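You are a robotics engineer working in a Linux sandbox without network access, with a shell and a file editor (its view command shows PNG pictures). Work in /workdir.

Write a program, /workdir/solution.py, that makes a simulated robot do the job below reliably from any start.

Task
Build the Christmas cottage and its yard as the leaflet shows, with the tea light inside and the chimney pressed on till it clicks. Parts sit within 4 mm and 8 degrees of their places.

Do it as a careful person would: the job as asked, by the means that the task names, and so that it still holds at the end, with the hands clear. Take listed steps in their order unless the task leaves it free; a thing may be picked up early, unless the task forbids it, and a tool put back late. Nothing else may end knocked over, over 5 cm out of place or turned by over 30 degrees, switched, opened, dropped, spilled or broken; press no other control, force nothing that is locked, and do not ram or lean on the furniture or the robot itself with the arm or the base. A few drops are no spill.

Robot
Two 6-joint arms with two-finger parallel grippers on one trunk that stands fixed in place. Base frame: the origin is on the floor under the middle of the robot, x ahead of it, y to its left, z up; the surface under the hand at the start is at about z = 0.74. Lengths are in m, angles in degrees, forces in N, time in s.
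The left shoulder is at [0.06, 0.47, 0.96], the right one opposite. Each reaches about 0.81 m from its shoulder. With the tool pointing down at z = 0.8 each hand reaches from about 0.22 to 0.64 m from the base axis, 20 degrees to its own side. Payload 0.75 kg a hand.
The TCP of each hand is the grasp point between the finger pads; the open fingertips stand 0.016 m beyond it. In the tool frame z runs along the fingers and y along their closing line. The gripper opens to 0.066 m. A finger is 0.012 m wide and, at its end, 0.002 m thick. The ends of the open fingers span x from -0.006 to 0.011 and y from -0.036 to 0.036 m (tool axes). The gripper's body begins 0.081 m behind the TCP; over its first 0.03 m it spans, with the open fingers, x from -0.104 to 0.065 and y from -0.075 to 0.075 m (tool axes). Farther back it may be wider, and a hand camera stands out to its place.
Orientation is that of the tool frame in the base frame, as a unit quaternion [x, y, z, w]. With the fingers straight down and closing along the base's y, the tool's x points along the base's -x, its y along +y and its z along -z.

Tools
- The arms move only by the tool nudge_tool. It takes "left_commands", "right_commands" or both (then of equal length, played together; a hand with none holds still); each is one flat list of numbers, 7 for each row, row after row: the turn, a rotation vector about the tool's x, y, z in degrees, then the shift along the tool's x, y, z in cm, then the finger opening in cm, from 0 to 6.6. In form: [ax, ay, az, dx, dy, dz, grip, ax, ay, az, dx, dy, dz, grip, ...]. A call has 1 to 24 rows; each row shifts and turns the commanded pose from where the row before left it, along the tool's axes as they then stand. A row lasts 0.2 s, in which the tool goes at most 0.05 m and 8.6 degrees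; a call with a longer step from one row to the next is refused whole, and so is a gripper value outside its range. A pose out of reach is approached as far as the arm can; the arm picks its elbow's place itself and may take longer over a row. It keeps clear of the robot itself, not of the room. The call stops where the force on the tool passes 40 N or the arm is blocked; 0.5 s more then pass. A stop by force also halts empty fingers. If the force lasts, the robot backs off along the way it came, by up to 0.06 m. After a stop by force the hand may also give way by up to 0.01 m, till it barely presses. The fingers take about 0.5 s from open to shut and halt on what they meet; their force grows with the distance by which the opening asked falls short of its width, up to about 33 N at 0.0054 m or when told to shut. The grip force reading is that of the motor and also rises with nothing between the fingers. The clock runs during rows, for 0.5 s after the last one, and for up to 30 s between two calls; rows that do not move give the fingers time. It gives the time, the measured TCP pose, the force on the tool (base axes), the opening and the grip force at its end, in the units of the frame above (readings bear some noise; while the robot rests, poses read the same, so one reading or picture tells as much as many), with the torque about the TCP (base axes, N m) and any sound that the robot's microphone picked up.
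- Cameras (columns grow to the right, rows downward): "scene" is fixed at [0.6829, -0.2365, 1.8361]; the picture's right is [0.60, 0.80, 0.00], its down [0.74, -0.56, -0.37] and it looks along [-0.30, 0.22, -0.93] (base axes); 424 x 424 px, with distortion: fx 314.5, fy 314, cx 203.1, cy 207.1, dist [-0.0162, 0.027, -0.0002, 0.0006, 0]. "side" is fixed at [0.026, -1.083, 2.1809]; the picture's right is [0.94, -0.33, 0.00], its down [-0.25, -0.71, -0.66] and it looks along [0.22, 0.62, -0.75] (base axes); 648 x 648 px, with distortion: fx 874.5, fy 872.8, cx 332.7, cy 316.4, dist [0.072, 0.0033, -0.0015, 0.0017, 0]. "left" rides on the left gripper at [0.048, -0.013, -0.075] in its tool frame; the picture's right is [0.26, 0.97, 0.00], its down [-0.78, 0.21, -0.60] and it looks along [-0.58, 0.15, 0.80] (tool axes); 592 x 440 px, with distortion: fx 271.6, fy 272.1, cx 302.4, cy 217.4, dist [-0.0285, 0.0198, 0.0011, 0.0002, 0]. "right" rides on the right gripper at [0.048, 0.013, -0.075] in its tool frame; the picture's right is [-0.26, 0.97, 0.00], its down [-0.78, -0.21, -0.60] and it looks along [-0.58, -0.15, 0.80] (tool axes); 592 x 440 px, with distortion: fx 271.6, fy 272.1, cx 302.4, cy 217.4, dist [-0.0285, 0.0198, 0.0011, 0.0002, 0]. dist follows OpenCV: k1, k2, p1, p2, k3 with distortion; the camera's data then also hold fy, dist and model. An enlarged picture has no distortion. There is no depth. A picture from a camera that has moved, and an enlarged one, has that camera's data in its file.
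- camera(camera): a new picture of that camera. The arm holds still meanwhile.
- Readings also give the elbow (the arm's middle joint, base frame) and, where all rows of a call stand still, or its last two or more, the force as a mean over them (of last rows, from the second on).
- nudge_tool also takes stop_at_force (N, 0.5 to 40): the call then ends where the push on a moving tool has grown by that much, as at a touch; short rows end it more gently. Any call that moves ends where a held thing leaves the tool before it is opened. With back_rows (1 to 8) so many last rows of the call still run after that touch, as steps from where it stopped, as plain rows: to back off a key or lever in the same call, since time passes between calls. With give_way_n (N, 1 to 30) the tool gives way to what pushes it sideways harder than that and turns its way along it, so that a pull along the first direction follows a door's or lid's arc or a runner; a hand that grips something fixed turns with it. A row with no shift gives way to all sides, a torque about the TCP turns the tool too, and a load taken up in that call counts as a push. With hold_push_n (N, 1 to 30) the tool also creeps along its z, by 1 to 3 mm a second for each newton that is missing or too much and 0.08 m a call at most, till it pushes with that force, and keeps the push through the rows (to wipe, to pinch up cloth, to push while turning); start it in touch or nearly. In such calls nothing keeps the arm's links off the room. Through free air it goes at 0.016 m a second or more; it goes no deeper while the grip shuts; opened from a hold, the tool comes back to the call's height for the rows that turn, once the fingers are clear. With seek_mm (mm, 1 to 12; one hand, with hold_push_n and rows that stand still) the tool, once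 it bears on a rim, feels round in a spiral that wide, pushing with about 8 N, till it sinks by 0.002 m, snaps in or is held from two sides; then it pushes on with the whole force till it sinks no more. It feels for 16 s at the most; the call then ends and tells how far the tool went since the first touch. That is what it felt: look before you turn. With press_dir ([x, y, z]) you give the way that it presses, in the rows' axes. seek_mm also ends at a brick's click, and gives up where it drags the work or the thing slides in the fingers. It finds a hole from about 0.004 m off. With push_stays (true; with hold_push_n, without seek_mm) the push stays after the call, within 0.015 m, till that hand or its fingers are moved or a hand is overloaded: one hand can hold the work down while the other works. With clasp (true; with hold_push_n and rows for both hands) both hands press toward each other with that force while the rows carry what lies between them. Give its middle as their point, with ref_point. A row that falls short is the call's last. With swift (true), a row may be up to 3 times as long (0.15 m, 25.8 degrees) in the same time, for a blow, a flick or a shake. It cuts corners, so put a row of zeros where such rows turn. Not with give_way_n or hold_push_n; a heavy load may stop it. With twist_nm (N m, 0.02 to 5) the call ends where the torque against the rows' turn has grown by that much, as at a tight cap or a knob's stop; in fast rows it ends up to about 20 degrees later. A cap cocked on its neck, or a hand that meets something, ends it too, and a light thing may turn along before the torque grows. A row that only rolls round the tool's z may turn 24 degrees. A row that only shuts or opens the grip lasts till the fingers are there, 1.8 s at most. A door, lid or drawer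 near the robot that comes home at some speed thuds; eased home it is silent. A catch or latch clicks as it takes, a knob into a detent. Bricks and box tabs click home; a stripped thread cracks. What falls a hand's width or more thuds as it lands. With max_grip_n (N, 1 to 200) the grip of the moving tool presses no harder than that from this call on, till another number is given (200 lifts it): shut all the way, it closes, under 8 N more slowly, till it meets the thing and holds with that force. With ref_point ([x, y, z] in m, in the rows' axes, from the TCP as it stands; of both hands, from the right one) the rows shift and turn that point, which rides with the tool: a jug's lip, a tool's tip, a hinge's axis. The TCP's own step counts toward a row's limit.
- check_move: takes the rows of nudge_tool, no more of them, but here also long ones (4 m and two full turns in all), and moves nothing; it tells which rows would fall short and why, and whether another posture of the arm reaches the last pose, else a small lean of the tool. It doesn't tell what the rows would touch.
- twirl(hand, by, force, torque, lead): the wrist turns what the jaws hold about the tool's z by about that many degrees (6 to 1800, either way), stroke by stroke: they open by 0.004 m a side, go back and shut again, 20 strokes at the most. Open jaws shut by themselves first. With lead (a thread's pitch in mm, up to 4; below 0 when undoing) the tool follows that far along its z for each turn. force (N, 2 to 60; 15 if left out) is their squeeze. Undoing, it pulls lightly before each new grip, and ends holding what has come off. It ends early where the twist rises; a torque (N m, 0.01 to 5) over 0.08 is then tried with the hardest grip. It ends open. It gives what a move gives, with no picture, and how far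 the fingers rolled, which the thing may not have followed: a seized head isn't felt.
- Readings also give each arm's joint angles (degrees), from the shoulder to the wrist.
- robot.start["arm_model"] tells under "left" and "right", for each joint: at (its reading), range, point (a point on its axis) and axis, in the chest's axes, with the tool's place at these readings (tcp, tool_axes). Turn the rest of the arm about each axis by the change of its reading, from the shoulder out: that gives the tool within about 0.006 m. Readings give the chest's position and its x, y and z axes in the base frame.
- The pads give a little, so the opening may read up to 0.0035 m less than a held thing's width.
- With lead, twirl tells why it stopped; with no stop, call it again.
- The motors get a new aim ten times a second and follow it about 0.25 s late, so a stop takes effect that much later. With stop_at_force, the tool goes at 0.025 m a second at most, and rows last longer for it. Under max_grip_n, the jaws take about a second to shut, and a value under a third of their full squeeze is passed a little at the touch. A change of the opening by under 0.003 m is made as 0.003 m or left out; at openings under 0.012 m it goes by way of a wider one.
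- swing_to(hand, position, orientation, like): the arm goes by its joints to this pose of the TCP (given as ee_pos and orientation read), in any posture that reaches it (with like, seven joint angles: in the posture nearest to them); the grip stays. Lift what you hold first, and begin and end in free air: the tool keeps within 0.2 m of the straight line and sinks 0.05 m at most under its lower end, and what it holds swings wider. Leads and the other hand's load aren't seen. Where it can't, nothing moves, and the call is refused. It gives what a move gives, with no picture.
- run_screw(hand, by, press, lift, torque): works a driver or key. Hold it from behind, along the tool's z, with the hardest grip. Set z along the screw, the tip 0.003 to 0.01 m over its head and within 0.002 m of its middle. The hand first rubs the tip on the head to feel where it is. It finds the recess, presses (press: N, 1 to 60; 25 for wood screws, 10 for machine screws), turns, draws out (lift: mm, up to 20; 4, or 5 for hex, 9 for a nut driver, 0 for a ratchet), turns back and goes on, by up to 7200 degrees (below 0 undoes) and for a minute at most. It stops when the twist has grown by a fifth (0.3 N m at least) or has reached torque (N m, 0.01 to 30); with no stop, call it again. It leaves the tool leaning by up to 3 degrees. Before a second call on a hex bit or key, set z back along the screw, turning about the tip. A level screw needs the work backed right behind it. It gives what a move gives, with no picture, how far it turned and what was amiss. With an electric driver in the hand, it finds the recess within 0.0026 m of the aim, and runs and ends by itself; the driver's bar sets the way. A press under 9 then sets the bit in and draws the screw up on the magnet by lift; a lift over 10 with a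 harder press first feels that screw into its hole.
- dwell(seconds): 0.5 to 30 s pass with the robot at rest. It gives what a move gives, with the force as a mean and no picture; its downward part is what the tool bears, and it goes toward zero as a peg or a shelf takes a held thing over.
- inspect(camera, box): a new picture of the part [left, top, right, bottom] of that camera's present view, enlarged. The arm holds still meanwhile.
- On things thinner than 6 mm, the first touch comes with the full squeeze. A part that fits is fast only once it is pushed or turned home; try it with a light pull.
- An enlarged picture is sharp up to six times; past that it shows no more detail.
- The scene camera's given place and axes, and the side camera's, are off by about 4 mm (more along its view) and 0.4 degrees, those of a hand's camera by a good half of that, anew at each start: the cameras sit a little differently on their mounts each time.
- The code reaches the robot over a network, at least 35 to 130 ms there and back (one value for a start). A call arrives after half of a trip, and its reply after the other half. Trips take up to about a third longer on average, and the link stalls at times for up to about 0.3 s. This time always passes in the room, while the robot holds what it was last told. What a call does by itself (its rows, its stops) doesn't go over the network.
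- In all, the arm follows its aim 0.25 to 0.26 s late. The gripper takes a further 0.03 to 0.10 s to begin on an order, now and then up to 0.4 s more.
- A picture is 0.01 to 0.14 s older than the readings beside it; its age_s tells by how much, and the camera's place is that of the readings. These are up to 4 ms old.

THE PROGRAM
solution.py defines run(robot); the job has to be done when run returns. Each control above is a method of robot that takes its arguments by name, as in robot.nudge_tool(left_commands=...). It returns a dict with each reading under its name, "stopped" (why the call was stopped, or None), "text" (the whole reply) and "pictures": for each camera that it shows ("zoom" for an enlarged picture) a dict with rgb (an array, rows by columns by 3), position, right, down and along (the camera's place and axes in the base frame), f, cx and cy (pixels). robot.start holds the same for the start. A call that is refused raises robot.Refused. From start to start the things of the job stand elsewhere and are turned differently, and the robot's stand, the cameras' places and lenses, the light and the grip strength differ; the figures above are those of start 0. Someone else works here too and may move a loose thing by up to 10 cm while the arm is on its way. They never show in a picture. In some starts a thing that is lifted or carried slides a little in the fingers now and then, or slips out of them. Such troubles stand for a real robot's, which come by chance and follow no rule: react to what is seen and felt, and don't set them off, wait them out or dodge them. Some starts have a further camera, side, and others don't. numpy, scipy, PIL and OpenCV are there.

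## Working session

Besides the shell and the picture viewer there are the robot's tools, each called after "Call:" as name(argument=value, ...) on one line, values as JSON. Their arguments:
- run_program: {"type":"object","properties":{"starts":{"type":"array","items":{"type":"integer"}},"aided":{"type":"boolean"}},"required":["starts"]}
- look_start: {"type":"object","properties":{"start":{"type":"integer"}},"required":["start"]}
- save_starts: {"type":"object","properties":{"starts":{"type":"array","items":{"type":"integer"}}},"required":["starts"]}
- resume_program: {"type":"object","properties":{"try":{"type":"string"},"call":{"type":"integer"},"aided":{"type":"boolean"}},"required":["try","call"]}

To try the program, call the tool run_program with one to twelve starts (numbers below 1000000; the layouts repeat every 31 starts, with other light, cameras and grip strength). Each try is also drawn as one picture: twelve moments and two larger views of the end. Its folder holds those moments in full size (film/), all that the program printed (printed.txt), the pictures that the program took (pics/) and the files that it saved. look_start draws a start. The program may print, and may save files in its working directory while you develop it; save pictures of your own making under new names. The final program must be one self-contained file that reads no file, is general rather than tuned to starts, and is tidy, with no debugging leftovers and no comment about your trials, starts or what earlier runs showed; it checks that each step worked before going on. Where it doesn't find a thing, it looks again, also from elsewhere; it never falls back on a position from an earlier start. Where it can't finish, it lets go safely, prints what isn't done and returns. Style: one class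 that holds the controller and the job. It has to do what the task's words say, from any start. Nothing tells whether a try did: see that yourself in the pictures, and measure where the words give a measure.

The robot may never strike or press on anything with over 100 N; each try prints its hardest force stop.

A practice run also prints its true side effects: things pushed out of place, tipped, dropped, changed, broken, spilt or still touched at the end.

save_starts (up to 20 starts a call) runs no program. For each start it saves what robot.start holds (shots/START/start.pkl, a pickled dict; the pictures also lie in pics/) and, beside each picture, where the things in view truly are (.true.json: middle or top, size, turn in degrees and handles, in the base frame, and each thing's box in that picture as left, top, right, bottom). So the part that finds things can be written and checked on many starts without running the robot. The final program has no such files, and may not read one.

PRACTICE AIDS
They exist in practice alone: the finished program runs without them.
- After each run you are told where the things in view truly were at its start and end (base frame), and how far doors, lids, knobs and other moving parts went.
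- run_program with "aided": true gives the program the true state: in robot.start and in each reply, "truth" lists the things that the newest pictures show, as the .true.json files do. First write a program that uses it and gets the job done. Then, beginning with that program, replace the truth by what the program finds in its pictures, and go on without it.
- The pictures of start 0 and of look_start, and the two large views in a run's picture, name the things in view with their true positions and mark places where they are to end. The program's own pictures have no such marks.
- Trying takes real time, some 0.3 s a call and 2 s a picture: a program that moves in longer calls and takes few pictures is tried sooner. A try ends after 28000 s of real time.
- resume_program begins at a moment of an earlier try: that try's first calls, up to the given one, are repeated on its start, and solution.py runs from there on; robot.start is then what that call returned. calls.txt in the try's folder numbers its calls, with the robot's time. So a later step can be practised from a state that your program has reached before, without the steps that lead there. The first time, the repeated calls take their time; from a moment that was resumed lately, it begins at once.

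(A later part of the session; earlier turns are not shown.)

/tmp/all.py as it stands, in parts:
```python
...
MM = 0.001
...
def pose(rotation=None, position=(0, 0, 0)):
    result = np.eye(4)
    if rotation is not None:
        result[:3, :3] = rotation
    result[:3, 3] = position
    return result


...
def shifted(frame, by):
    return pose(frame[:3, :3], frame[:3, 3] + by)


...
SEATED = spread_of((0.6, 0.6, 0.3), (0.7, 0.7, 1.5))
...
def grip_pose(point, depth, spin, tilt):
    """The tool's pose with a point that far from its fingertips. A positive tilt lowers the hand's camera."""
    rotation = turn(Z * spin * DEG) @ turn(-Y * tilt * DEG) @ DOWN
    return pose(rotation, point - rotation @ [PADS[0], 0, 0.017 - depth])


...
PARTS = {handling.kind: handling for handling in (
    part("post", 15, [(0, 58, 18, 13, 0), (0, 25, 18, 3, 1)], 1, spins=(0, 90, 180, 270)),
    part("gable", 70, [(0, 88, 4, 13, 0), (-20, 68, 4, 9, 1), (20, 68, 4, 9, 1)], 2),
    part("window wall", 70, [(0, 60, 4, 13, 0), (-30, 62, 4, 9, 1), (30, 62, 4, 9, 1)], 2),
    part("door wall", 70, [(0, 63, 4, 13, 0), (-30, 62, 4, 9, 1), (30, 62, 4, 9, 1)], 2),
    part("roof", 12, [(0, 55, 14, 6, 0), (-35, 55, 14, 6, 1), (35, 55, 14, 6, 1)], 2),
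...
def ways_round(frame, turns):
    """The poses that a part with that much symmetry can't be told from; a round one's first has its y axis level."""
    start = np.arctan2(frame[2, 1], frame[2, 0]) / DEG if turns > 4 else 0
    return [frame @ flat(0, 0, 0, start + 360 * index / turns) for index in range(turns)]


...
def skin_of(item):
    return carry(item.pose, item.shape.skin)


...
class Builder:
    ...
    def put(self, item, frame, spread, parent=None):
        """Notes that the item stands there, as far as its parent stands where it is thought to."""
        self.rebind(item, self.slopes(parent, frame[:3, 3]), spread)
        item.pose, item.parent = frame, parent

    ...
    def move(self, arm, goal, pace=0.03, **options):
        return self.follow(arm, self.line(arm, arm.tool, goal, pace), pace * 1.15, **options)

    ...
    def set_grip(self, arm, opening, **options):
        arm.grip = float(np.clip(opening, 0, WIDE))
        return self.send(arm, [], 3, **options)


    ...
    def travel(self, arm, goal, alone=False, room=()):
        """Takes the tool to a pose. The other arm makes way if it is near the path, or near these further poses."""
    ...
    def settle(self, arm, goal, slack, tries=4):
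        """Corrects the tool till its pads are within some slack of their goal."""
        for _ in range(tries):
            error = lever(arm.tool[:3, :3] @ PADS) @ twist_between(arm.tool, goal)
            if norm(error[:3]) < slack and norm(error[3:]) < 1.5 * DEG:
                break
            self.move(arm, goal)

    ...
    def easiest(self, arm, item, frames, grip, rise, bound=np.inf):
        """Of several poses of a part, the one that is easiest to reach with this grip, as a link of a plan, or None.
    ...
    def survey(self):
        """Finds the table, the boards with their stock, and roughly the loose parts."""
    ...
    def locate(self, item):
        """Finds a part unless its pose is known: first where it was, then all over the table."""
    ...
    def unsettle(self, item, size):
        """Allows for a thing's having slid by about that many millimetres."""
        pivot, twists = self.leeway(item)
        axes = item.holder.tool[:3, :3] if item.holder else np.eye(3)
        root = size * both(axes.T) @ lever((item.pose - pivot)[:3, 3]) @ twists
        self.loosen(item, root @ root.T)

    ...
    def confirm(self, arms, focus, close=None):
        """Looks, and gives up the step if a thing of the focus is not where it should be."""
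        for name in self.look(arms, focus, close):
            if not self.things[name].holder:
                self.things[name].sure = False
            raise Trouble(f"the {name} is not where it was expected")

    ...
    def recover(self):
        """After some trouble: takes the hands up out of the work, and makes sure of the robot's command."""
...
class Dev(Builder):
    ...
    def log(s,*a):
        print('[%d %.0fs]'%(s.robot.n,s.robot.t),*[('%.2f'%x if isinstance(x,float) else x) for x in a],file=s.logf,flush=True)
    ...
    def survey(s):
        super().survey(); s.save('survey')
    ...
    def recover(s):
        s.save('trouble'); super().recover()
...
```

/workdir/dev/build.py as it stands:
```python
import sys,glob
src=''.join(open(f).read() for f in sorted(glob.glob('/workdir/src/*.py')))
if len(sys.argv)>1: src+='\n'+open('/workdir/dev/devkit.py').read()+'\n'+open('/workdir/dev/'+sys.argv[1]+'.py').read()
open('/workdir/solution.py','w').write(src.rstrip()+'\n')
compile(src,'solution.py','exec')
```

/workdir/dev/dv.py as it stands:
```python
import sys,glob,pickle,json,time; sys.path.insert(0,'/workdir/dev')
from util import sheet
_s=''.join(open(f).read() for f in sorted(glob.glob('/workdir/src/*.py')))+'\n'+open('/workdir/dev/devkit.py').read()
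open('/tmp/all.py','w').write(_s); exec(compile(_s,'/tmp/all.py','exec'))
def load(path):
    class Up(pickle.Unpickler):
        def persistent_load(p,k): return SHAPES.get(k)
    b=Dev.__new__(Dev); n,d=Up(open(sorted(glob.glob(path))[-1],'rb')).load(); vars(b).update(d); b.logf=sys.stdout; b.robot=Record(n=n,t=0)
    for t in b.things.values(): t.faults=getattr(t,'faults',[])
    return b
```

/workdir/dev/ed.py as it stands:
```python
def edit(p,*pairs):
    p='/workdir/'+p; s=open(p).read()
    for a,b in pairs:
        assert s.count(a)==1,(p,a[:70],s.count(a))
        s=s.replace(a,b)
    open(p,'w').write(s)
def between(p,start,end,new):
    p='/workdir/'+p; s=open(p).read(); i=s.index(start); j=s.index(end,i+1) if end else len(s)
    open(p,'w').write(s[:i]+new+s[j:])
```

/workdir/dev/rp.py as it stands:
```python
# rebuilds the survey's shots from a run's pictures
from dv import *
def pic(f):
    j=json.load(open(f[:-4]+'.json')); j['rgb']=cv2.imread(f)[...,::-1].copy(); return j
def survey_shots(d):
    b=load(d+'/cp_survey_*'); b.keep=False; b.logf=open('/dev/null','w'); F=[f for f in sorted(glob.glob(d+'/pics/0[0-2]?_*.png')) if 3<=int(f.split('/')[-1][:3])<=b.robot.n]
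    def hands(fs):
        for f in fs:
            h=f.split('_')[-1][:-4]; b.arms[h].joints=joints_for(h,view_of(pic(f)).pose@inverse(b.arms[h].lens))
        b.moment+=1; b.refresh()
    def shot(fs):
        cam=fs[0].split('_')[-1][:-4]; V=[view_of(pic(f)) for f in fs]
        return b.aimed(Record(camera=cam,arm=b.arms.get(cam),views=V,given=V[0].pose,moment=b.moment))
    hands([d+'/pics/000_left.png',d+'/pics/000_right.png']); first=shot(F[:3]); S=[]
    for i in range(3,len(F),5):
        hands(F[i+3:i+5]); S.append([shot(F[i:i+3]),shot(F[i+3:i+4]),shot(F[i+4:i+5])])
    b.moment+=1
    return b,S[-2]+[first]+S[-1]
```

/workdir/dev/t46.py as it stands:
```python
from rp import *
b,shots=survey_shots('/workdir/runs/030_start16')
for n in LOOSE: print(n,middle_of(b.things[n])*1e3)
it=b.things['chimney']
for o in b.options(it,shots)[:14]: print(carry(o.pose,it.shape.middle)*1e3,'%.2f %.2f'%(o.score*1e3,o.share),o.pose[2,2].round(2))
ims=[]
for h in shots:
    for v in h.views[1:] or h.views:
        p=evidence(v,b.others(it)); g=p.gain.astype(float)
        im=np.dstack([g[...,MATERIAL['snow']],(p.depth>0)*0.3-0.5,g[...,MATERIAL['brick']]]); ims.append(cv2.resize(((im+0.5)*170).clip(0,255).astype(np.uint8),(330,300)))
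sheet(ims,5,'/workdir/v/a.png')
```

View /workdir/v/a.png

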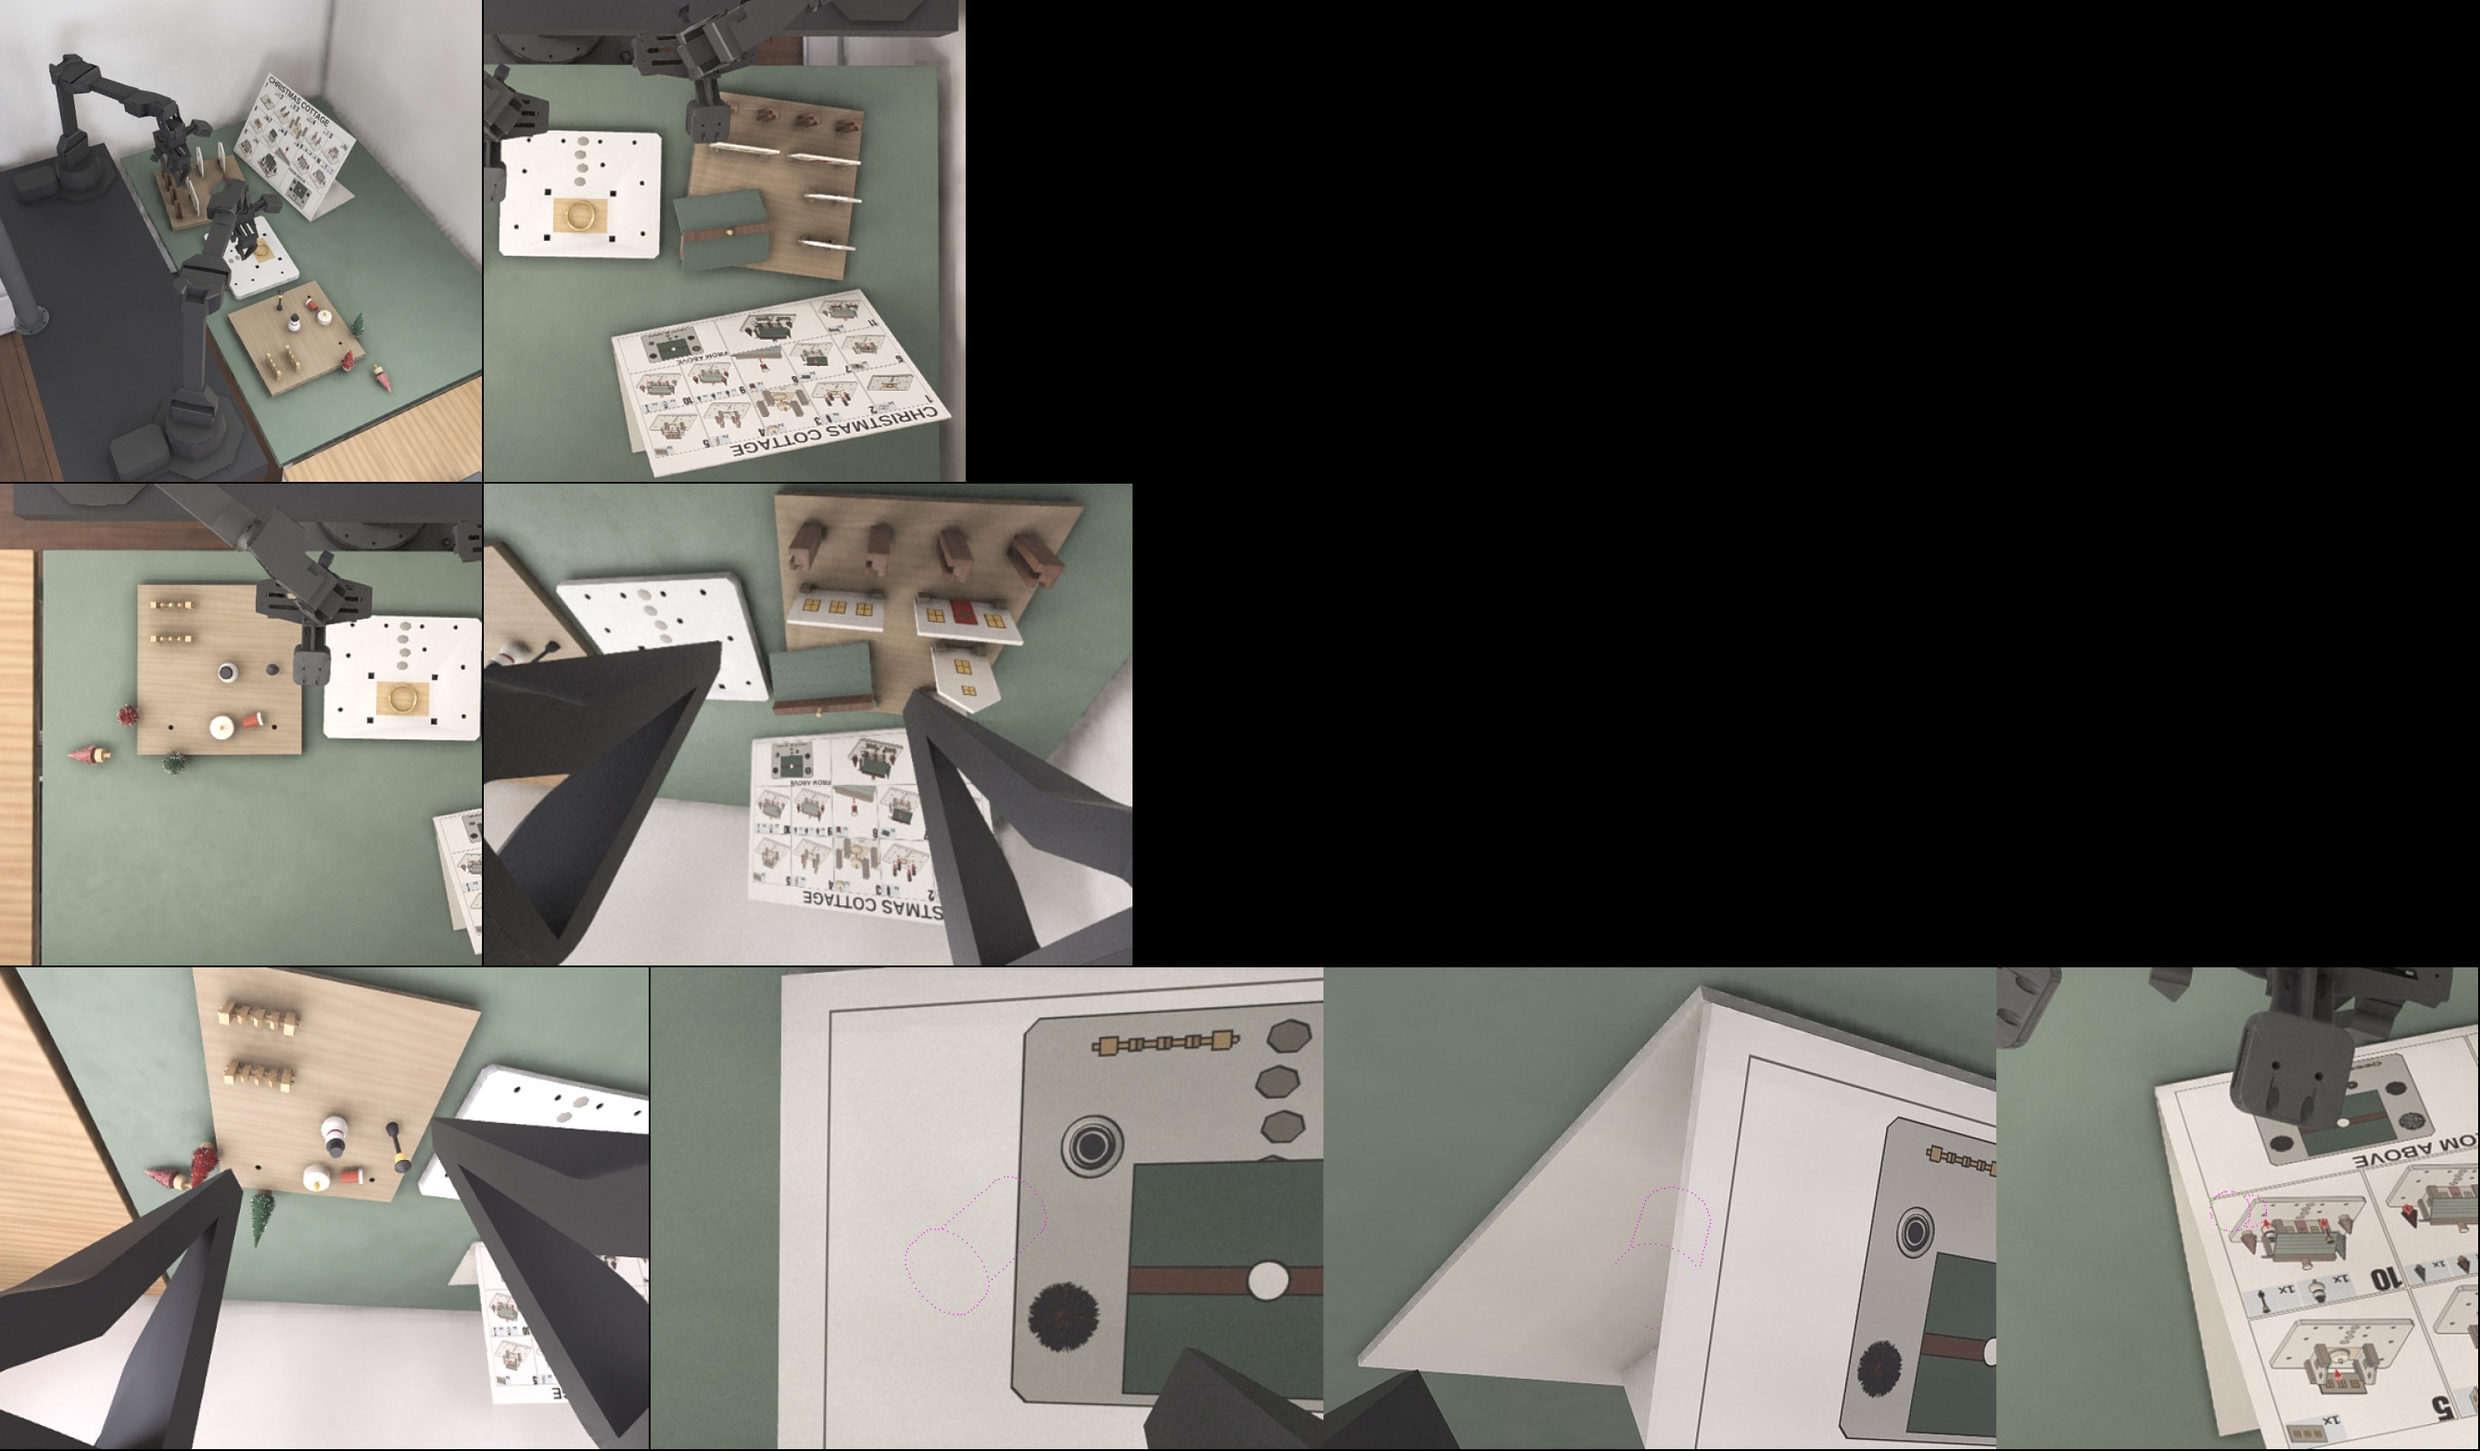

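```bash
cd /workdir && python - <<'E'
import sys; sys.path.insert(0,'dev')
from ed import *
edit('dev/rp.py',("F=[f for f in sorted(glob.glob(d+'/pics/0[0-2]?_*.png')) if 3<=int(f.split('/')[-1][:3])<=b.robot.n]","k=sum(l.split()[3] in('camera','inspect') for l in open(d+'/calls.txt').readlines()[2:b.robot.n]); F=sorted(glob.glob(d+'/pics/0??_*.png')); F=[f for f in F if int(f.split('/')[-1][:3])>2][:k]"))
E
cd dev; export OMP_NUM_THREADS=1 OPENBLAS_NUM_THREADS=1; python t46.py; ./lr 30 16 0 30 200
```

```text
roof [506.49 238.1  793.73]
green tree [ 578.87 -367.83  798.5 ]
pink tree [ 562.95 -512.92  752.81]
red tree [ 497.84 -441.99  788.5 ]
tea light [700.22  81.09 752.97]
chimney [743.68 101.26 757.52]
[743.68 101.26 757.52] 1.88 0.99 0.83
[735.38  95.87 757.05] 1.86 0.99 0.97
[770.63 100.22 757.47] 1.86 0.95 0.85
[767.8   94.97 757.08] 1.84 0.97 0.97
[786.31 102.11 757.29] 1.83 0.98 0.76
[751.74  93.46 756.97] 1.81 0.93 0.97
[787.9   99.32 757.37] 1.78 0.95 0.95
[783.8   95.83 755.45] 1.47 0.60 1.0
[729.35  91.96 756.19] 1.40 0.57 1.0
[1 0s]   see#0 l sur 1.1 fing:58/60(2.4) othe:61/62(2.4) 
[2 0s]   see#1 r sur 2.3 fing:62/62(5.4) othe:61/61(5.5) 
[12 4s]   see#2 s sur 1.3 base:612/633(8.0) 
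[12 4s]   doubt
[12 4s]   see#3 l sur 1.0 ~base:8/34(33.3) 
[12 4s]   see#4 r sur 1.2 base:47/47(25.4) 
[12 4s]   see#5 s sur 1.6 boar:208/209(11.2) snow:18/34(10.2) ~fenc1:13/31(16.4) 
[12 4s]   see#6 l sur 0.0  
[12 4s]   see#7 r sur 1.8 boar:140/143(4.9) ~fenc1:27/53(5.7) ~fenc2:22/44(5.5) !snowman:0.31
[19 26s]   see#8 s sur 3.6 rack:113/131(33.2) 
[19 26s]   see#9 l sur 3.5 rack:54/60(35.9) 
[19 26s]   doubt
[19 26s]   see#10 r sur 0.5 rack:20/27(2.4) 
[19 26s]   see#11 s sur 1.0 base:585/607(1.0) boar:170/173(1.1) ~fenc1:12/29(1.2) rack:107/125(0.9) !fence 2:0.41
[19 26s]   see#12 l sur 5.6 base:231/244(11.6) boar:23/23(20.7) rack:54/61(2.8) ~post1:5/14(4.1) 
[19 26s]   see#13 r sur 1.3 base:219/229(1.2) boar:95/101(1.8) rack:20/27(1.7) !snowman:0.30
[26 37s]   see#14 s sur 1.0 base:626/651(0.2) boar:170/170(0.3) rack:116/133(0.1) 
[26 37s]   see#15 l sur 2.9 base:123/123(4.6) ~rack:44/87(5.0) 
[26 37s]   see#16 r sur 0.8 base:90/91(1.4) boar:102/108(1.1) 
[26 37s] SURVEYED
[28 69s]   see#17 r sur 0.4 boar:106/116(0.4) 
```

```bash
cd /workdir && dev/lr 30 19 713 790 190 | grep -v "see#" | head -30; echo ...; dev/lr 30 19 790 1700 170 | grep -v "see#\|hover\|touch\|press\|lower\|doubt\|REVIEW" | cut -c1-110 | head -70
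```

```text
[713 1177s] RESULT green tree [ 0.19  0.49 -0.34 -0.07  0.17 -0.06]
[713 1177s] ===== pink tree 1605s real
[713 1177s] PLAN pink tree 2.8s start right 45/r2 0.29 end right 45/r2 1.50  = 5.5
[722 1198s] closed pink tree 13.30 14.00 [-0.38  0.    0.82 -0.   -0.24 -0.  ]
[723 1200s]   reply ['heard: thud', 'stopped in row 5 (right hand): the held thing left the tool; the commanded pose is now the measured one'] [-1.8, 0.3, -0.5] [-1.5, -0.2, -0.1]
[723 1200s] TROUBLE the pink tree slipped out of the fingers
[725 1203s]   doubt
[731 1215s]   doubt
[734 1215s] PIN#195 pink tree False [ 318.31 -369.59  768.  ] tilt 0 0.35/1000.00/0.12
[783 1293s] TROUBLE the pink tree can't be found
[783 1293s]   doubt
...
[832 1371s] TROUBLE the pink tree can't be found
[881 1448s] TROUBLE the pink tree can't be found
[930 1526s] TROUBLE the pink tree can't be found
[930 1526s] ===== red tree 1963s real
[930 1526s] PLAN red tree 20.7s start right 135/r3 0.16 end right 20/r1 0.11 meet -75/r0 1.5 = 13.9
[938 1561s] closed red tree 20.30 22.00 [-0.49  0.   -0.88  0.   -0.08  0.  ]
[940 1564s] PLAN red tree 8.1s start right 134/r3 0.00 end right 20/r1 0.07 meet -75/r0 1.4 = 13.6
[954 1591s] closed red tree 35.80 37.00 [ 1.16 -0.    0.03  0.    0.09  0.  ]
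[960 1595s] passed red tree
[960 1595s] PLAN red tree 3.6s start left -75/r0 0.00 end right 29/r1 0.13 meet 29/r1 0.4 = 6.7
[973 1624s] closed red tree 24.50 25.00 [-1.01 -0.    0.17 -0.   -0.22  0.  ]
[979 1628s] passed red tree
[979 1628s] PLAN red tree 0.0s start right 29/r1 0.00 end right 29/r1 0.13  = 1.3
[1000 1660s]   seek#297 red tree 0.88>0.90
[1006 1666s] RESULT red tree [ 0.56  0.04 -0.28  0.03 -0.35  0.14]
[1006 1666s] ===== pink tree 2144s real
[1023 1697s] PIN#305 pink tree False [443.77 -56.31 796.03] tilt 30 0.35/1000.00/0.36
[1045 1730s] PIN#314 pink tree False [440.96 -53.91 798.84] tilt 18 0.35/1000.00/0.52
[1073 1774s] TROUBLE the pink tree can't be found
[1088 1798s] PIN#332 pink tree False [444.39 -56.39 795.88] tilt 30 0.54/0.03/0.00 0.67/0.02/0.00 0.12/0.01/0.
[1105 1835s] PIN#338 pink tree False [439.69  17.4  773.37] tilt 101 1.00/0.02/0.00 0.30/0.02/0.29 0.18/0.00/0
[1122 1863s] PIN#344 pink tree False [441.61 -52.42 798.63] tilt 19 0.35/1000.00/0.50
[1150 1906s] TROUBLE the pink tree can't be found
[1167 1938s] PIN#362 pink tree False [442.47 -52.98 797.31] tilt 25 0.10/0.05/0.31 1.00/0.03/0.00 0.35/0.05/0.
[1197 1983s] PIN#374 pink tree False [440.5  -53.38 796.73] tilt 27 0.35/1000.00/0.49
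[1218 2016s] TROUBLE the pink tree can't be found
[1233 2041s] PIN#389 pink tree False [443.76 -55.82 795.92] tilt 30 0.35/1000.00/0.39
[1257 2082s] PIN#398 pink tree True [440.39 -56.12 788.  ] tilt 0 0.35/1000.00/0.78
[1257 2082s] PLAN pink tree 10.8s start right 45/r2 0.40 end right 45/r2 1.47  = 7.1
[1265 2110s] closed pink tree 20.20 14.00 [-0.82 -0.   -0.1   0.    0.11  0.  ]
[1266 2112s] TROUBLE the fingers missed the pink tree
[1279 2143s] PIN#402 pink tree True [440.17 -56.   788.13] tilt 0 0.35/1000.00/0.78
[1279 2143s] PLAN pink tree 10.4s start right 45/r2 0.36 end right 45/r2 1.50  = 8.6
[1288 2173s] closed pink tree 19.30 14.00 [ 0.85  0.    1.06 -0.   -0.17  0.  ]
[1290 2176s] PLAN pink tree 0.0s start right 44/r2 0.00 end right 44/r2 1.39  = 8.1
[1300 2202s]   seek#406 pink tree 0.76>0.77
[1305 2207s]   seek#409 pink tree 0.78>0.81
[1314 2217s]   seek#412 pink tree 0.81>0.81
[1320 2224s] RESULT pink tree [ 0.44  0.34  0.2  -0.85 -2.22  0.15]
[1320 2224s] ===== snowman 2670s real
[1320 2224s] PLAN snowman 0.5s start right 20/r0 0.06 end right 20/r0 0.11  = 0.2
[1328 2242s] closed snowman 20.90 23.00 [ 0.53  0.    0.46 -0.   -0.06  0.  ]
[1330 2244s] PLAN snowman 0.1s start right 19/r0 0.00 end right 19/r0 0.13  = 0.1
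[1353 2273s] RESULT snowman [ 0.04 -0.12  0.78  0.05 -0.46 -0.37]
[1353 2273s] ===== lamp 2731s real
[1353 2273s] PLAN lamp 0.2s start right 20/r0 0.06 end right 20/r0 0.07  = 0.2
[1362 2291s] closed lamp 15.50 19.00 [-0.52  0.   -1.02 -0.    0.12  0.  ]
[1364 2294s] PLAN lamp 0.1s start right 20/r0 0.00 end right 20/r0 0.09  = 0.1
[1390 2344s] RESULT lamp [ 0.11  0.15 -0.27  0.13 -0.15 -0.33]
[1390 2344s] ===== fence 1 2813s real
[1390 2344s] PLAN fence 1 1.2s start right -10/r2 0.01 end right -10/r2 1.96  = 3.5
[1398 2361s] closed fence 1 7.70 9.00 [ 0.96  0.    0.17 -0.    0.15 -0.  ]
[1400 2364s] PLAN fence 1 0.0s start right -9/r2 0.00 end right -9/r2 1.69  = 3.2
[1419 2393s]   seek#440 fence 1 0.89>0.91
[1419 2393s] level [-0.22 -0.35  7.46  0.11 -0.41 -0.05]
[1424 2397s]   seek#443 fence 1 0.87>0.92
[1430 2404s] RESULT fence 1 [ 0.29  0.95 -0.28 -0.21 -0.05 -0.49]
[1430 2404s] ===== fence 2 2900s real
[1430 2404s] PLAN fence 2 0.2s start right 10/r0 0.01 end right 10/r0 0.47  = 0.5
[1441 2430s] closed fence 2 4.30 6.00 [ 0.74 -0.    1.1  -0.    0.16 -0.  ]
[1443 2433s] PLAN fence 2 0.0s start right 10/r0 0.00 end right 10/r0 0.33  = 0.4
[1460 2456s] level [-0.22 -0.61  7.24 -0.54 -0.11  0.43]
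[1469 2463s] RESULT fence 2 [ 0.14  0.43 -0.1  -0.27 -0.12  0.07]
[1469 2463s] ===== review
[1481 2498s] ===== red tree 2990s real
[1490 2513s] PIN#461 red tree False [440.71 -55.62 796.18] tilt 0 0.35/1000.00/0.08
[1506 2537s] PIN#467 red tree True [340.8  136.26 796.22] tilt 0 0.39/0.78/0.77 0.30/0.49/0.49 0.31/0.45/0.44 
[1506 2537s] PLAN red tree 6.8s start right 45/r2 0.88 end right 45/r2 0.29  = 4.4
[1517 2571s] closed red tree 14.00 15.00 [ 1.08  0.    0.91 -0.    0.28  0.  ]
[1519 2574s] PLAN red tree 0.0s start right 45/r2 0.00 end right 45/r2 0.30  = 3.5
```

```bash
cd /workdir && d=runs/030_start19; dev/lr 30 19 713 735 170; ls $d/see | grep -E "^(19[0-5]|18[5-9]|pin195)" | tr '\n' ' '; sed -n 714,726p $d/calls.txt | cut -c1-100; grep -h "closed .* tree" runs/02[5-9]*/log.txt runs/030*/log.txt | awk '{print $4,$7}' | sort | uniq -c; grep -B3 "TROUBLE.*slipped" runs/02[5-8]*/log.txt runs/030*/log.txt | grep "closed\|slipped" | cut -c1-140
```

```text
[713 1177s]   see#190 r sur 4.5 base:157/157(0.2) rack:219/222(0.5) gree:202/219(0.6) 
[713 1177s]   see#191 l sur 3.9 base:142/143(0.4) gree:180/220(0.9) !snowman:0.31
[713 1177s] RESULT green tree [ 0.19  0.49 -0.34 -0.07  0.17 -0.06]
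[713 1177s] ===== pink tree 1605s real
[713 1177s] PLAN pink tree 2.8s start right 45/r2 0.29 end right 45/r2 1.50  = 5.5
[718 1193s]   see#192 r sur 0.5 boar:45/45(0.4) pink:49/52(0.4) 
[722 1198s] closed pink tree 13.30 14.00 [-0.38  0.    0.82 -0.   -0.24 -0.  ]
[723 1200s]   reply ['heard: thud', 'stopped in row 5 (right hand): the held thing left the tool; the commanded pose is now the measured one'] [-1.8, 0.3, -0.5] [-1.5, -0
[723 1200s] TROUBLE the pink tree slipped out of the fingers
[725 1203s]   doubt
[727 1208s]   see#193 r sur 0.3 boar:56/56(0.7) !snowman:0.33
[731 1215s]   doubt
[731 1215s]   see#194 r sur 0.7 boar:114/114(0.5) !snowman:0.40
[734 1215s] PIN#195 pink tree False [ 318.31 -369.59  768.  ] tilt 0 0.35/1000.00/0.12
185.jpg 185.pkl 186.jpg 187.jpg 188.jpg 189.jpg 190.jpg 190.pkl 191.jpg 191.pkl 192.jpg 192.pkl 193.jpg 194.jpg pin195.jpg 714 1187.0 s nudge_tool
715 1192.3 s nudge_tool
716 1193.1 s nudge_tool
717 1193.2 s camera
718 1193.3 s inspect
719 1194.7 s nudge_tool
720 1195.8 s nudge_tool
721 1197.0 s nudge_tool
722 1198.4 s nudge_tool
723 1200.3 s nudge_tool
724 1202.6 s nudge_tool
725 1203.4 s swing_to
726 1207.7 s nudge_tool
     17 green 15.00
      7 green 22.00
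     26 green 25.00
      1 green 35.00
     15 green 41.00
     16 pink 14.00
     14 pink 22.00
     15 pink 25.00
      5 pink 32.00
     34 pink 33.00
     19 red 15.00
     13 red 22.00
      8 red 25.00
     13 red 34.00
     30 red 37.00
runs/025_start0/log.txt:[768 1153s] TROUBLE the pink tree slipped out of the fingers
runs/025_start3/log.txt-[689 1097s] closed pink tree 25.90 25.00 [ 0.22 -0.   -0.55  0.   -0.05  0.  ]
runs/025_start3/log.txt:[690 1099s] TROUBLE the pink tree slipped out of the fingers
runs/025_start7/log.txt-[564 1008s] closed pink tree 26.20 25.00 [ 0.21 -0.   -0.91  0.    0.1  -0.  ]
runs/025_start7/log.txt:[565 1010s] TROUBLE the pink tree slipped out of the fingers
runs/025_start7/log.txt-[584 1065s] closed pink tree 23.10 25.00 [ 0.29 -0.    0.62  0.   -0.19 -0.  ]
runs/025_start7/log.txt:[585 1068s] TROUBLE the pink tree slipped out of the fingers
runs/025_start7/log.txt-[605 1124s] closed pink tree 24.50 25.00 [ 0.24  0.    0.04  0.   -0.18  0.  ]
runs/025_start7/log.txt:[606 1126s] TROUBLE the pink tree slipped out of the fingers
runs/025_start7/log.txt:[750 1390s] TROUBLE the pink tree slipped out of the fingers
runs/026_start7/log.txt-[35 77s] closed pink tree 26.40 25.00 [-0.5   0.   -0.97 -0.    0.28  0.  ]
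runs/026_start7/log.txt:[36 79s] TROUBLE the pink tree slipped out of the fingers 45.1 45.1 26.4 0.0
runs/028_start37/log.txt-[470 739s] closed roof 13.20 14.00 [-0.16  0.   -0.55  0.   -0.11 -0.  ]
runs/028_start37/log.txt:[473 745s] TROUBLE the roof slipped out of the fingers
runs/028_start7/log.txt-[432 713s] closed door wall 2.70 4.00 [ 0.75 -0.    0.07 -0.   -0.06  0.  ]
runs/028_start7/log.txt:[437 732s] TROUBLE the door wall slipped out of the fingers
runs/030_start19/log.txt-[722 1198s] closed pink tree 13.30 14.00 [-0.38  0.    0.82 -0.   -0.24 -0.  ]
runs/030_start19/log.txt:[723 1200s] TROUBLE the pink tree slipped out of the fingers
```

```bash
cd /workdir && d=runs/030_start19; dev/show v/a.png 1 400 $d/see/192.jpg $d/see/pin195.jpg
```

```text
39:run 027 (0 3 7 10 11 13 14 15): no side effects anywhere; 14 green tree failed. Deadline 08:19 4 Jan
```

View /workdir/v/a.png

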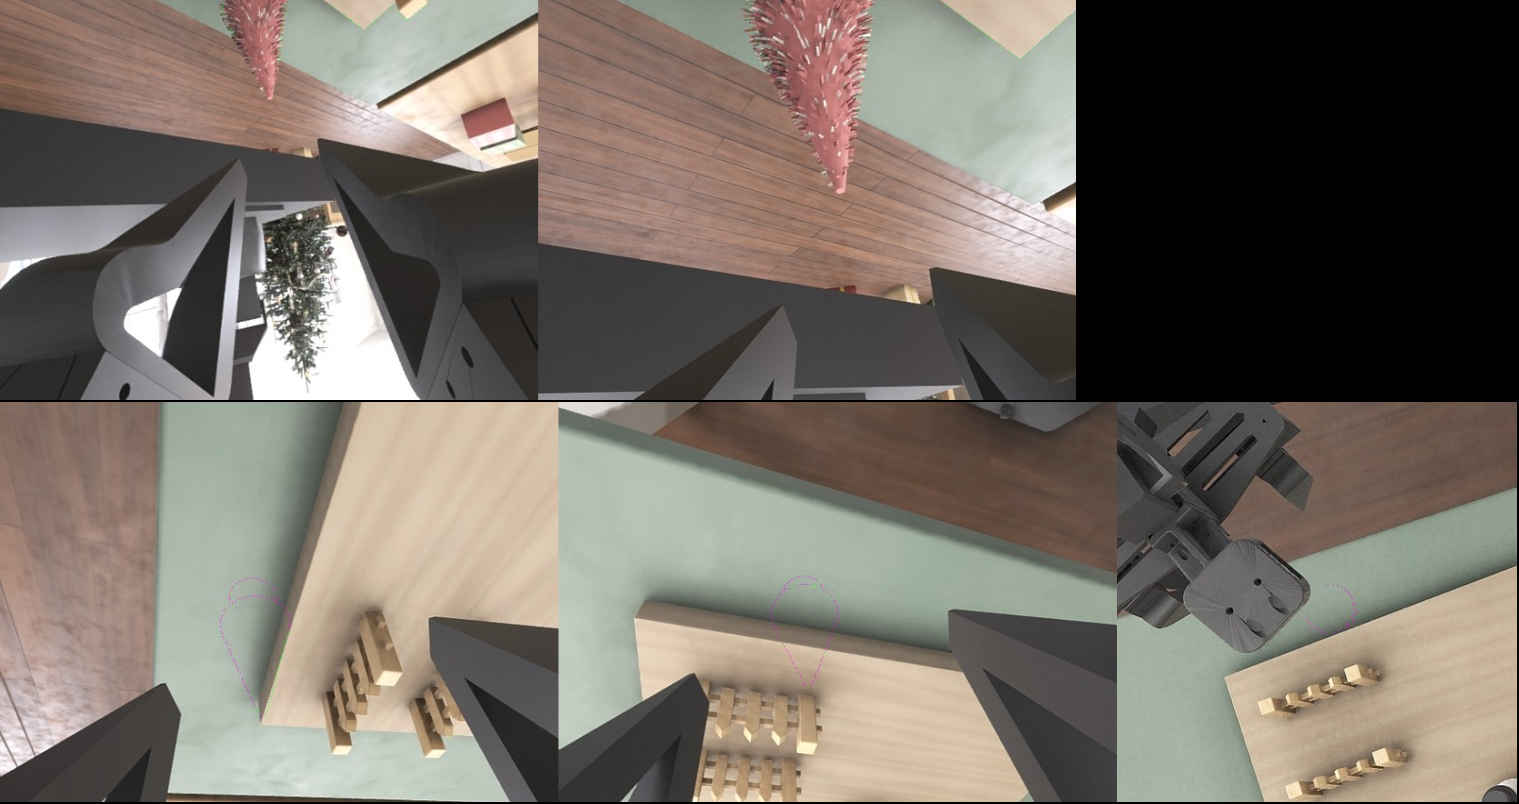

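```bash
cd /workdir && tail -n 40 runs/026_start7/solution.py | cut -c1-220; grep -v "see#" runs/026_start7/log.txt | cut -c1-150 | head -30; grep -v "see#" runs/026_start9/log.txt | cut -c1-150 | head -40
```

```text
            def persistent_id(p,o): return next((k for k,v in SHAPES.items() if v is o),None) if isinstance(o,Record) and hasattr(o,'solids') else None
        with open(path,'wb') as f: P(f).dump(obj)
    def save(s,name):
        s.dump('cp_%s_%d.pkl'%(name.replace(' ',''),s.robot.n),(s.robot.n,{k:v for k,v in vars(s).items() if k not in('robot','logf')}))
    def restore(s,path):
        class Up(pickle.Unpickler):
            def persistent_load(p,k): return SHAPES[k]
        n,d=Up(open(path,'rb')).load(); d.pop('t0'); vars(s).update(d); s.robot.n=n
def truths(reply):
    t=reply.get('truth') or []
    return t['things'] if isinstance(t,dict) else t
def run(robot):
    b=Dev(robot)
    try: body(b)
    except Exception: traceback.print_exc(file=b.logf); print('EXC')
    b.save('end')

def body(b):
    b.keep=False; b.survey(); it=b.things['pink tree']; b.current=it.name; b.locate(it); board=b.things['board']; R=b.arms['right']; seat=flat(-5,95)
    b.put(it,it.pose,SEATED,board); send=b.send; trace=[]
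    def spy(arm,*a,**k):
        try: return send(arm,*a,**k)
        finally:
            if arm is R: trace.append('%.1f'%(R.opening*1e3))
    b.send=spy
    for z,w,depth,tilt,force in [(40,25,9,20,200),(40,25,9,20,12),(40,25,9,20,6),(20,33,8,20,200),(20,33,8,20,12),(20,33,7,45,200),(58,14,6,45,200),(58,14,6,45,10),(40,25,9,50,200)]:
        b.log('=====',z,tilt,force); PARTS[it.kind].squeeze=force; del trace[:]
        g=Record(pose=grip_pose(Z*z*MM,depth*MM,0,tilt),width=w*MM,opening=(w+20)*MM,cost=0,rank=0)
        try:
            if not it.sure: b.locate(it); b.put(it,it.pose,SEATED,board)
            if it.pose[2,2]<.99: b.log('fallen'); break
            link=b.easiest(R,it,ways_round(it.pose,24),g,.04)
            if not link: b.log('no link'); continue
            b.take(it,link); b.log('TAKE',*trace[-3:],R.opening*1e3,b.robot.last['right_grip_force']); o=[]
            for _ in range(3): b.read(b.robot.dwell(seconds=4)); o.append(R.opening*1e3)
            b.log('DWELL',*o); del trace[:]
            b.fit_in(it,board,b.easiest(R,it,ways_round(board.pose@seat,24),b.held_grip(it),.03)); b.log('FIT',*trace[:-2:3],trace[-3])
        except Trouble as t:
            b.log('TROUBLE',t,*trace[-4:]); b.recover()
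            if R.load: break
[27 60s] PIN#19 pink tree True [ 547.12 -305.35  785.98] tilt 0 0.70/1.55/0.81 0.44/0.91/0.52 0.58/0.91/0.56 0.38/0.85/0.30 0.30/0.83/0.49 0.35/1.55/0
[27 60s] ===== 40 20 200
[35 77s] closed pink tree 26.40 25.00 [-0.5   0.   -0.97 -0.    0.28  0.  ]
[36 79s]   reply ['stopped in row 6 (right hand): the held thing left the tool; the commanded pose is now the measured one'] [0.0, -0.7, -0.3] [1.9, 1
[36 79s] TROUBLE the pink tree slipped out of the fingers 45.1 45.1 26.4 0.0
[38 83s] ===== 40 20 12
[47 98s] PIN#23 pink tree True [ 547.43 -311.94  785.89] tilt 0 0.68/1.14/0.77 0.60/0.83/0.51 0.43/0.78/0.39 0.51/0.75/0.57 0.46/0.68/0.36 0.35/1.14/0
Traceback (most recent call last):
  File "solution.py", line 2087, in run
    try: body(b)
         ~~~~^^^
  File "solution.py", line 2103, in body
    if not it.sure: b.locate(it); b.put(it,it.pose,SEATED,board)
                    ~~~~~~~~^^^^
  File "solution.py", line 1552, in locate
    self.pinpoint(item)
    ~~~~~~~~~~~~~^^^^^^
  File "solution.py", line 2070, in pinpoint
    s.pin=(item.name,before,shots); s.save('pin'); del s.pin; s.k+=1
                                    ~~~~~~^^^^^^^
  File "solution.py", line 2077, in save
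    s.dump('cp_%s_%d.pkl'%(name.replace(' ',''),s.robot.n),(s.robot.n,{k:v for k,v in vars(s).items() if k not in('robot','logf')}))
    ~~~~~~^^^^^^^^^^^^^^^^^^^^^^^^^^^^^^^^^^^^^^^^^^^^^^^^^^^^^^^^^^^^^^^^^^^^^^^^^^^^^^^^^^^^^^^^^^^^^^^^^^^^^^^^^^^^^^^^^^^^^^^^^^
  File "solution.py", line 2075, in dump
    with open(path,'wb') as f: P(f).dump(obj)
                               ~~~~~~~~~^^^^^
AttributeError: Can't get local object 'body.<locals>.spy'
[28 57s] PIN#19 pink tree True [ 573.92 -277.2   786.15] tilt 0 0.77/1.54/0.81 0.48/0.98/0.51 0.54/0.88/0.46 0.38/0.83/0.52 0.50/0.82/0.53 0.35/1.54/0
[28 57s] ===== 40 20 200
[35 67s] closed pink tree 26.10 25.00 [-0.55 -0.   -0.3   0.   -0.22 -0.  ]
[37 70s] TAKE 26.1 25.7 25.7 25.70 27.30
[40 84s] DWELL 25.70 25.70 25.70
[47 90s] hover [-0.07 -0.49 14.84  0.04 -0.06 -0.17]
[48 92s] touch [-1.59 -0.91 10.94 -0.12  0.5  -0.17]
[49 93s] press [-0.4  -1.03 10.62 -0.21  0.06  0.39]
[53 99s] hover [ 0.55  0.28 14.08  0.09  0.04  0.22]
[54 100s] touch [-0.2  -0.91 10.52 -0.17  0.09  0.17]
[55 101s] press [-0.11 -1.02 10.3  -0.27  0.09  0.01]
[60 107s] hover [ 1.    0.29 15.16 -0.06 -0.25 -0.19]
[61 108s] touch [-0.83  0.45  8.68  0.01  0.36 -0.23]
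[62 109s] press [-3.75 -1.02  3.07 -0.53  1.01  0.42]
[63 111s] lower -2.00 [-0.28  0.28 -1.11 -0.01  0.2   0.07]
[64 111s] lowered [ 0.89  0.85 -0.59  0.78 -0.93  0.12]
[68 115s] RESULT pink tree [ 1.63  1.56 -0.95  1.71 -0.78  0.12]
[68 115s] FIT 25.7 25.7 25.7 25.7 25.7 25.7 25.4 25.4
[68 115s] ===== 40 20 12
[76 128s] closed pink tree 27.40 25.00 [ 0.53  0.    0.6  -0.   -0.07  0.  ]
[78 132s] TAKE 27.4 27.1 27.1 27.10 10.60
[81 145s] DWELL 27.10 27.10 27.10
[89 158s] hover [ 1.09  0.5  16.26  0.12 -0.37  0.19]
[90 159s] touch [ 0.6   0.09 10.83  0.01 -0.05  0.19]
[91 160s] press [-2.15 -0.94  4.7  -0.49  0.64  0.26]
[92 162s] lower -2.00 [ 0.9   0.83 -1.02  0.1  -0.02  0.17]
[93 162s] lowered [ 0.61  0.99 -0.89  0.39 -0.11  0.15]
[97 166s] RESULT pink tree [ 0.93  0.9  -1.11  1.35 -0.33  0.12]
[97 166s] FIT 27.1 27.1 26.7 26.7
[97 166s] ===== 40 20 6
[105 180s] closed pink tree 26.40 25.00 [ 1.03 -0.    0.86  0.    0.34  0.  ]
[107 183s] TAKE 26.4 26.1 26.1 26.10 5.00
[110 196s] DWELL 25.70 25.70 25.70
[118 209s] hover [-0.   -0.35 14.27 -0.03 -0.21  0.01]
[119 210s] touch [-1.52 -0.45  9.7  -0.06  0.25  0.06]
[120 212s] press [-3.72 -0.81  4.6  -0.35  0.78  0.03]
[121 213s] lower -2.00 [-0.22  0.24 -0.68 -0.1   0.04 -0.27]
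[122 213s] lowered [-0.2   0.83 -0.47  0.23 -0.2  -0.2 ]
[126 216s] RESULT pink tree [ 0.83  0.6  -0.61  0.83 -0.56 -0.21]
[126 216s] FIT 25.7 25.7 25.7 25.7
```

```bash
cd /workdir && cat > dev/exp20.py <<'E'
def body(b):
    b.keep=False; b.survey(); it=b.things['pink tree']; b.current=it.name; b.locate(it); board=b.things['board']; R=b.arms['right']
    b.put(it,it.pose,SEATED,board)
    for z,w,depth,tilt,force in [(40,25,9,20,5),(58,14,6,45,5),(40,25,9,20,12),(58,14,6,45,12),(58,14,6,45,200),(40,25,9,20,200),(20,33,7,20,200),(40,22,9,75,200)][::-1 if 0 else 1]:
        PARTS[it.kind].squeeze=force
        g=Record(pose=grip_pose(Z*z*MM,depth*MM,0,tilt),width=w*MM,opening=(w+20)*MM,cost=0,rank=0)
        try:
            if not it.sure: b.locate(it); b.put(it,it.pose,SEATED,board)
            if it.pose[2,2]<.99: b.log('fallen'); break
            link=b.easiest(R,it,ways_round(it.pose,24),g,.04)
            if not link: b.log('no link'); continue
            R.grip,it.pose=link.opening,link.frame; W=g.pose
            b.travel(R,shifted(it.pose@W,.045*Z)); b.confirm([R],[board,it],skin_of(it))
            for h in (.016,.006,0): b.move(R,shifted(it.pose@W,h*Z),pace=.008)
            b.settle(R,it.pose@W,1.8*MM,2); T=R.tool
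            b.set_grip(R,0,max_grip_n=force); o=['%.1f(%.0fN)'%(R.opening*1e3,b.robot.last['right_grip_force'])]
            for h in (.003,.006,.008,.008,.008,0):
                b.move(R,shifted(T,h*Z),pace=.003,free=False,rest=6); o.append('%.1f:%.1f'%((R.tool-T)[2,3]*1e3,R.opening*1e3))
            b.log('TEST',z,tilt,force,*o); b.set_grip(R,link.opening); b.move(R,shifted(T,.07*Z)); b.unsettle(it,2)
        except Trouble as t:
            b.log('TROUBLE',t); b.recover()
E
python dev/build.py exp20
```

```text
(no output)
```

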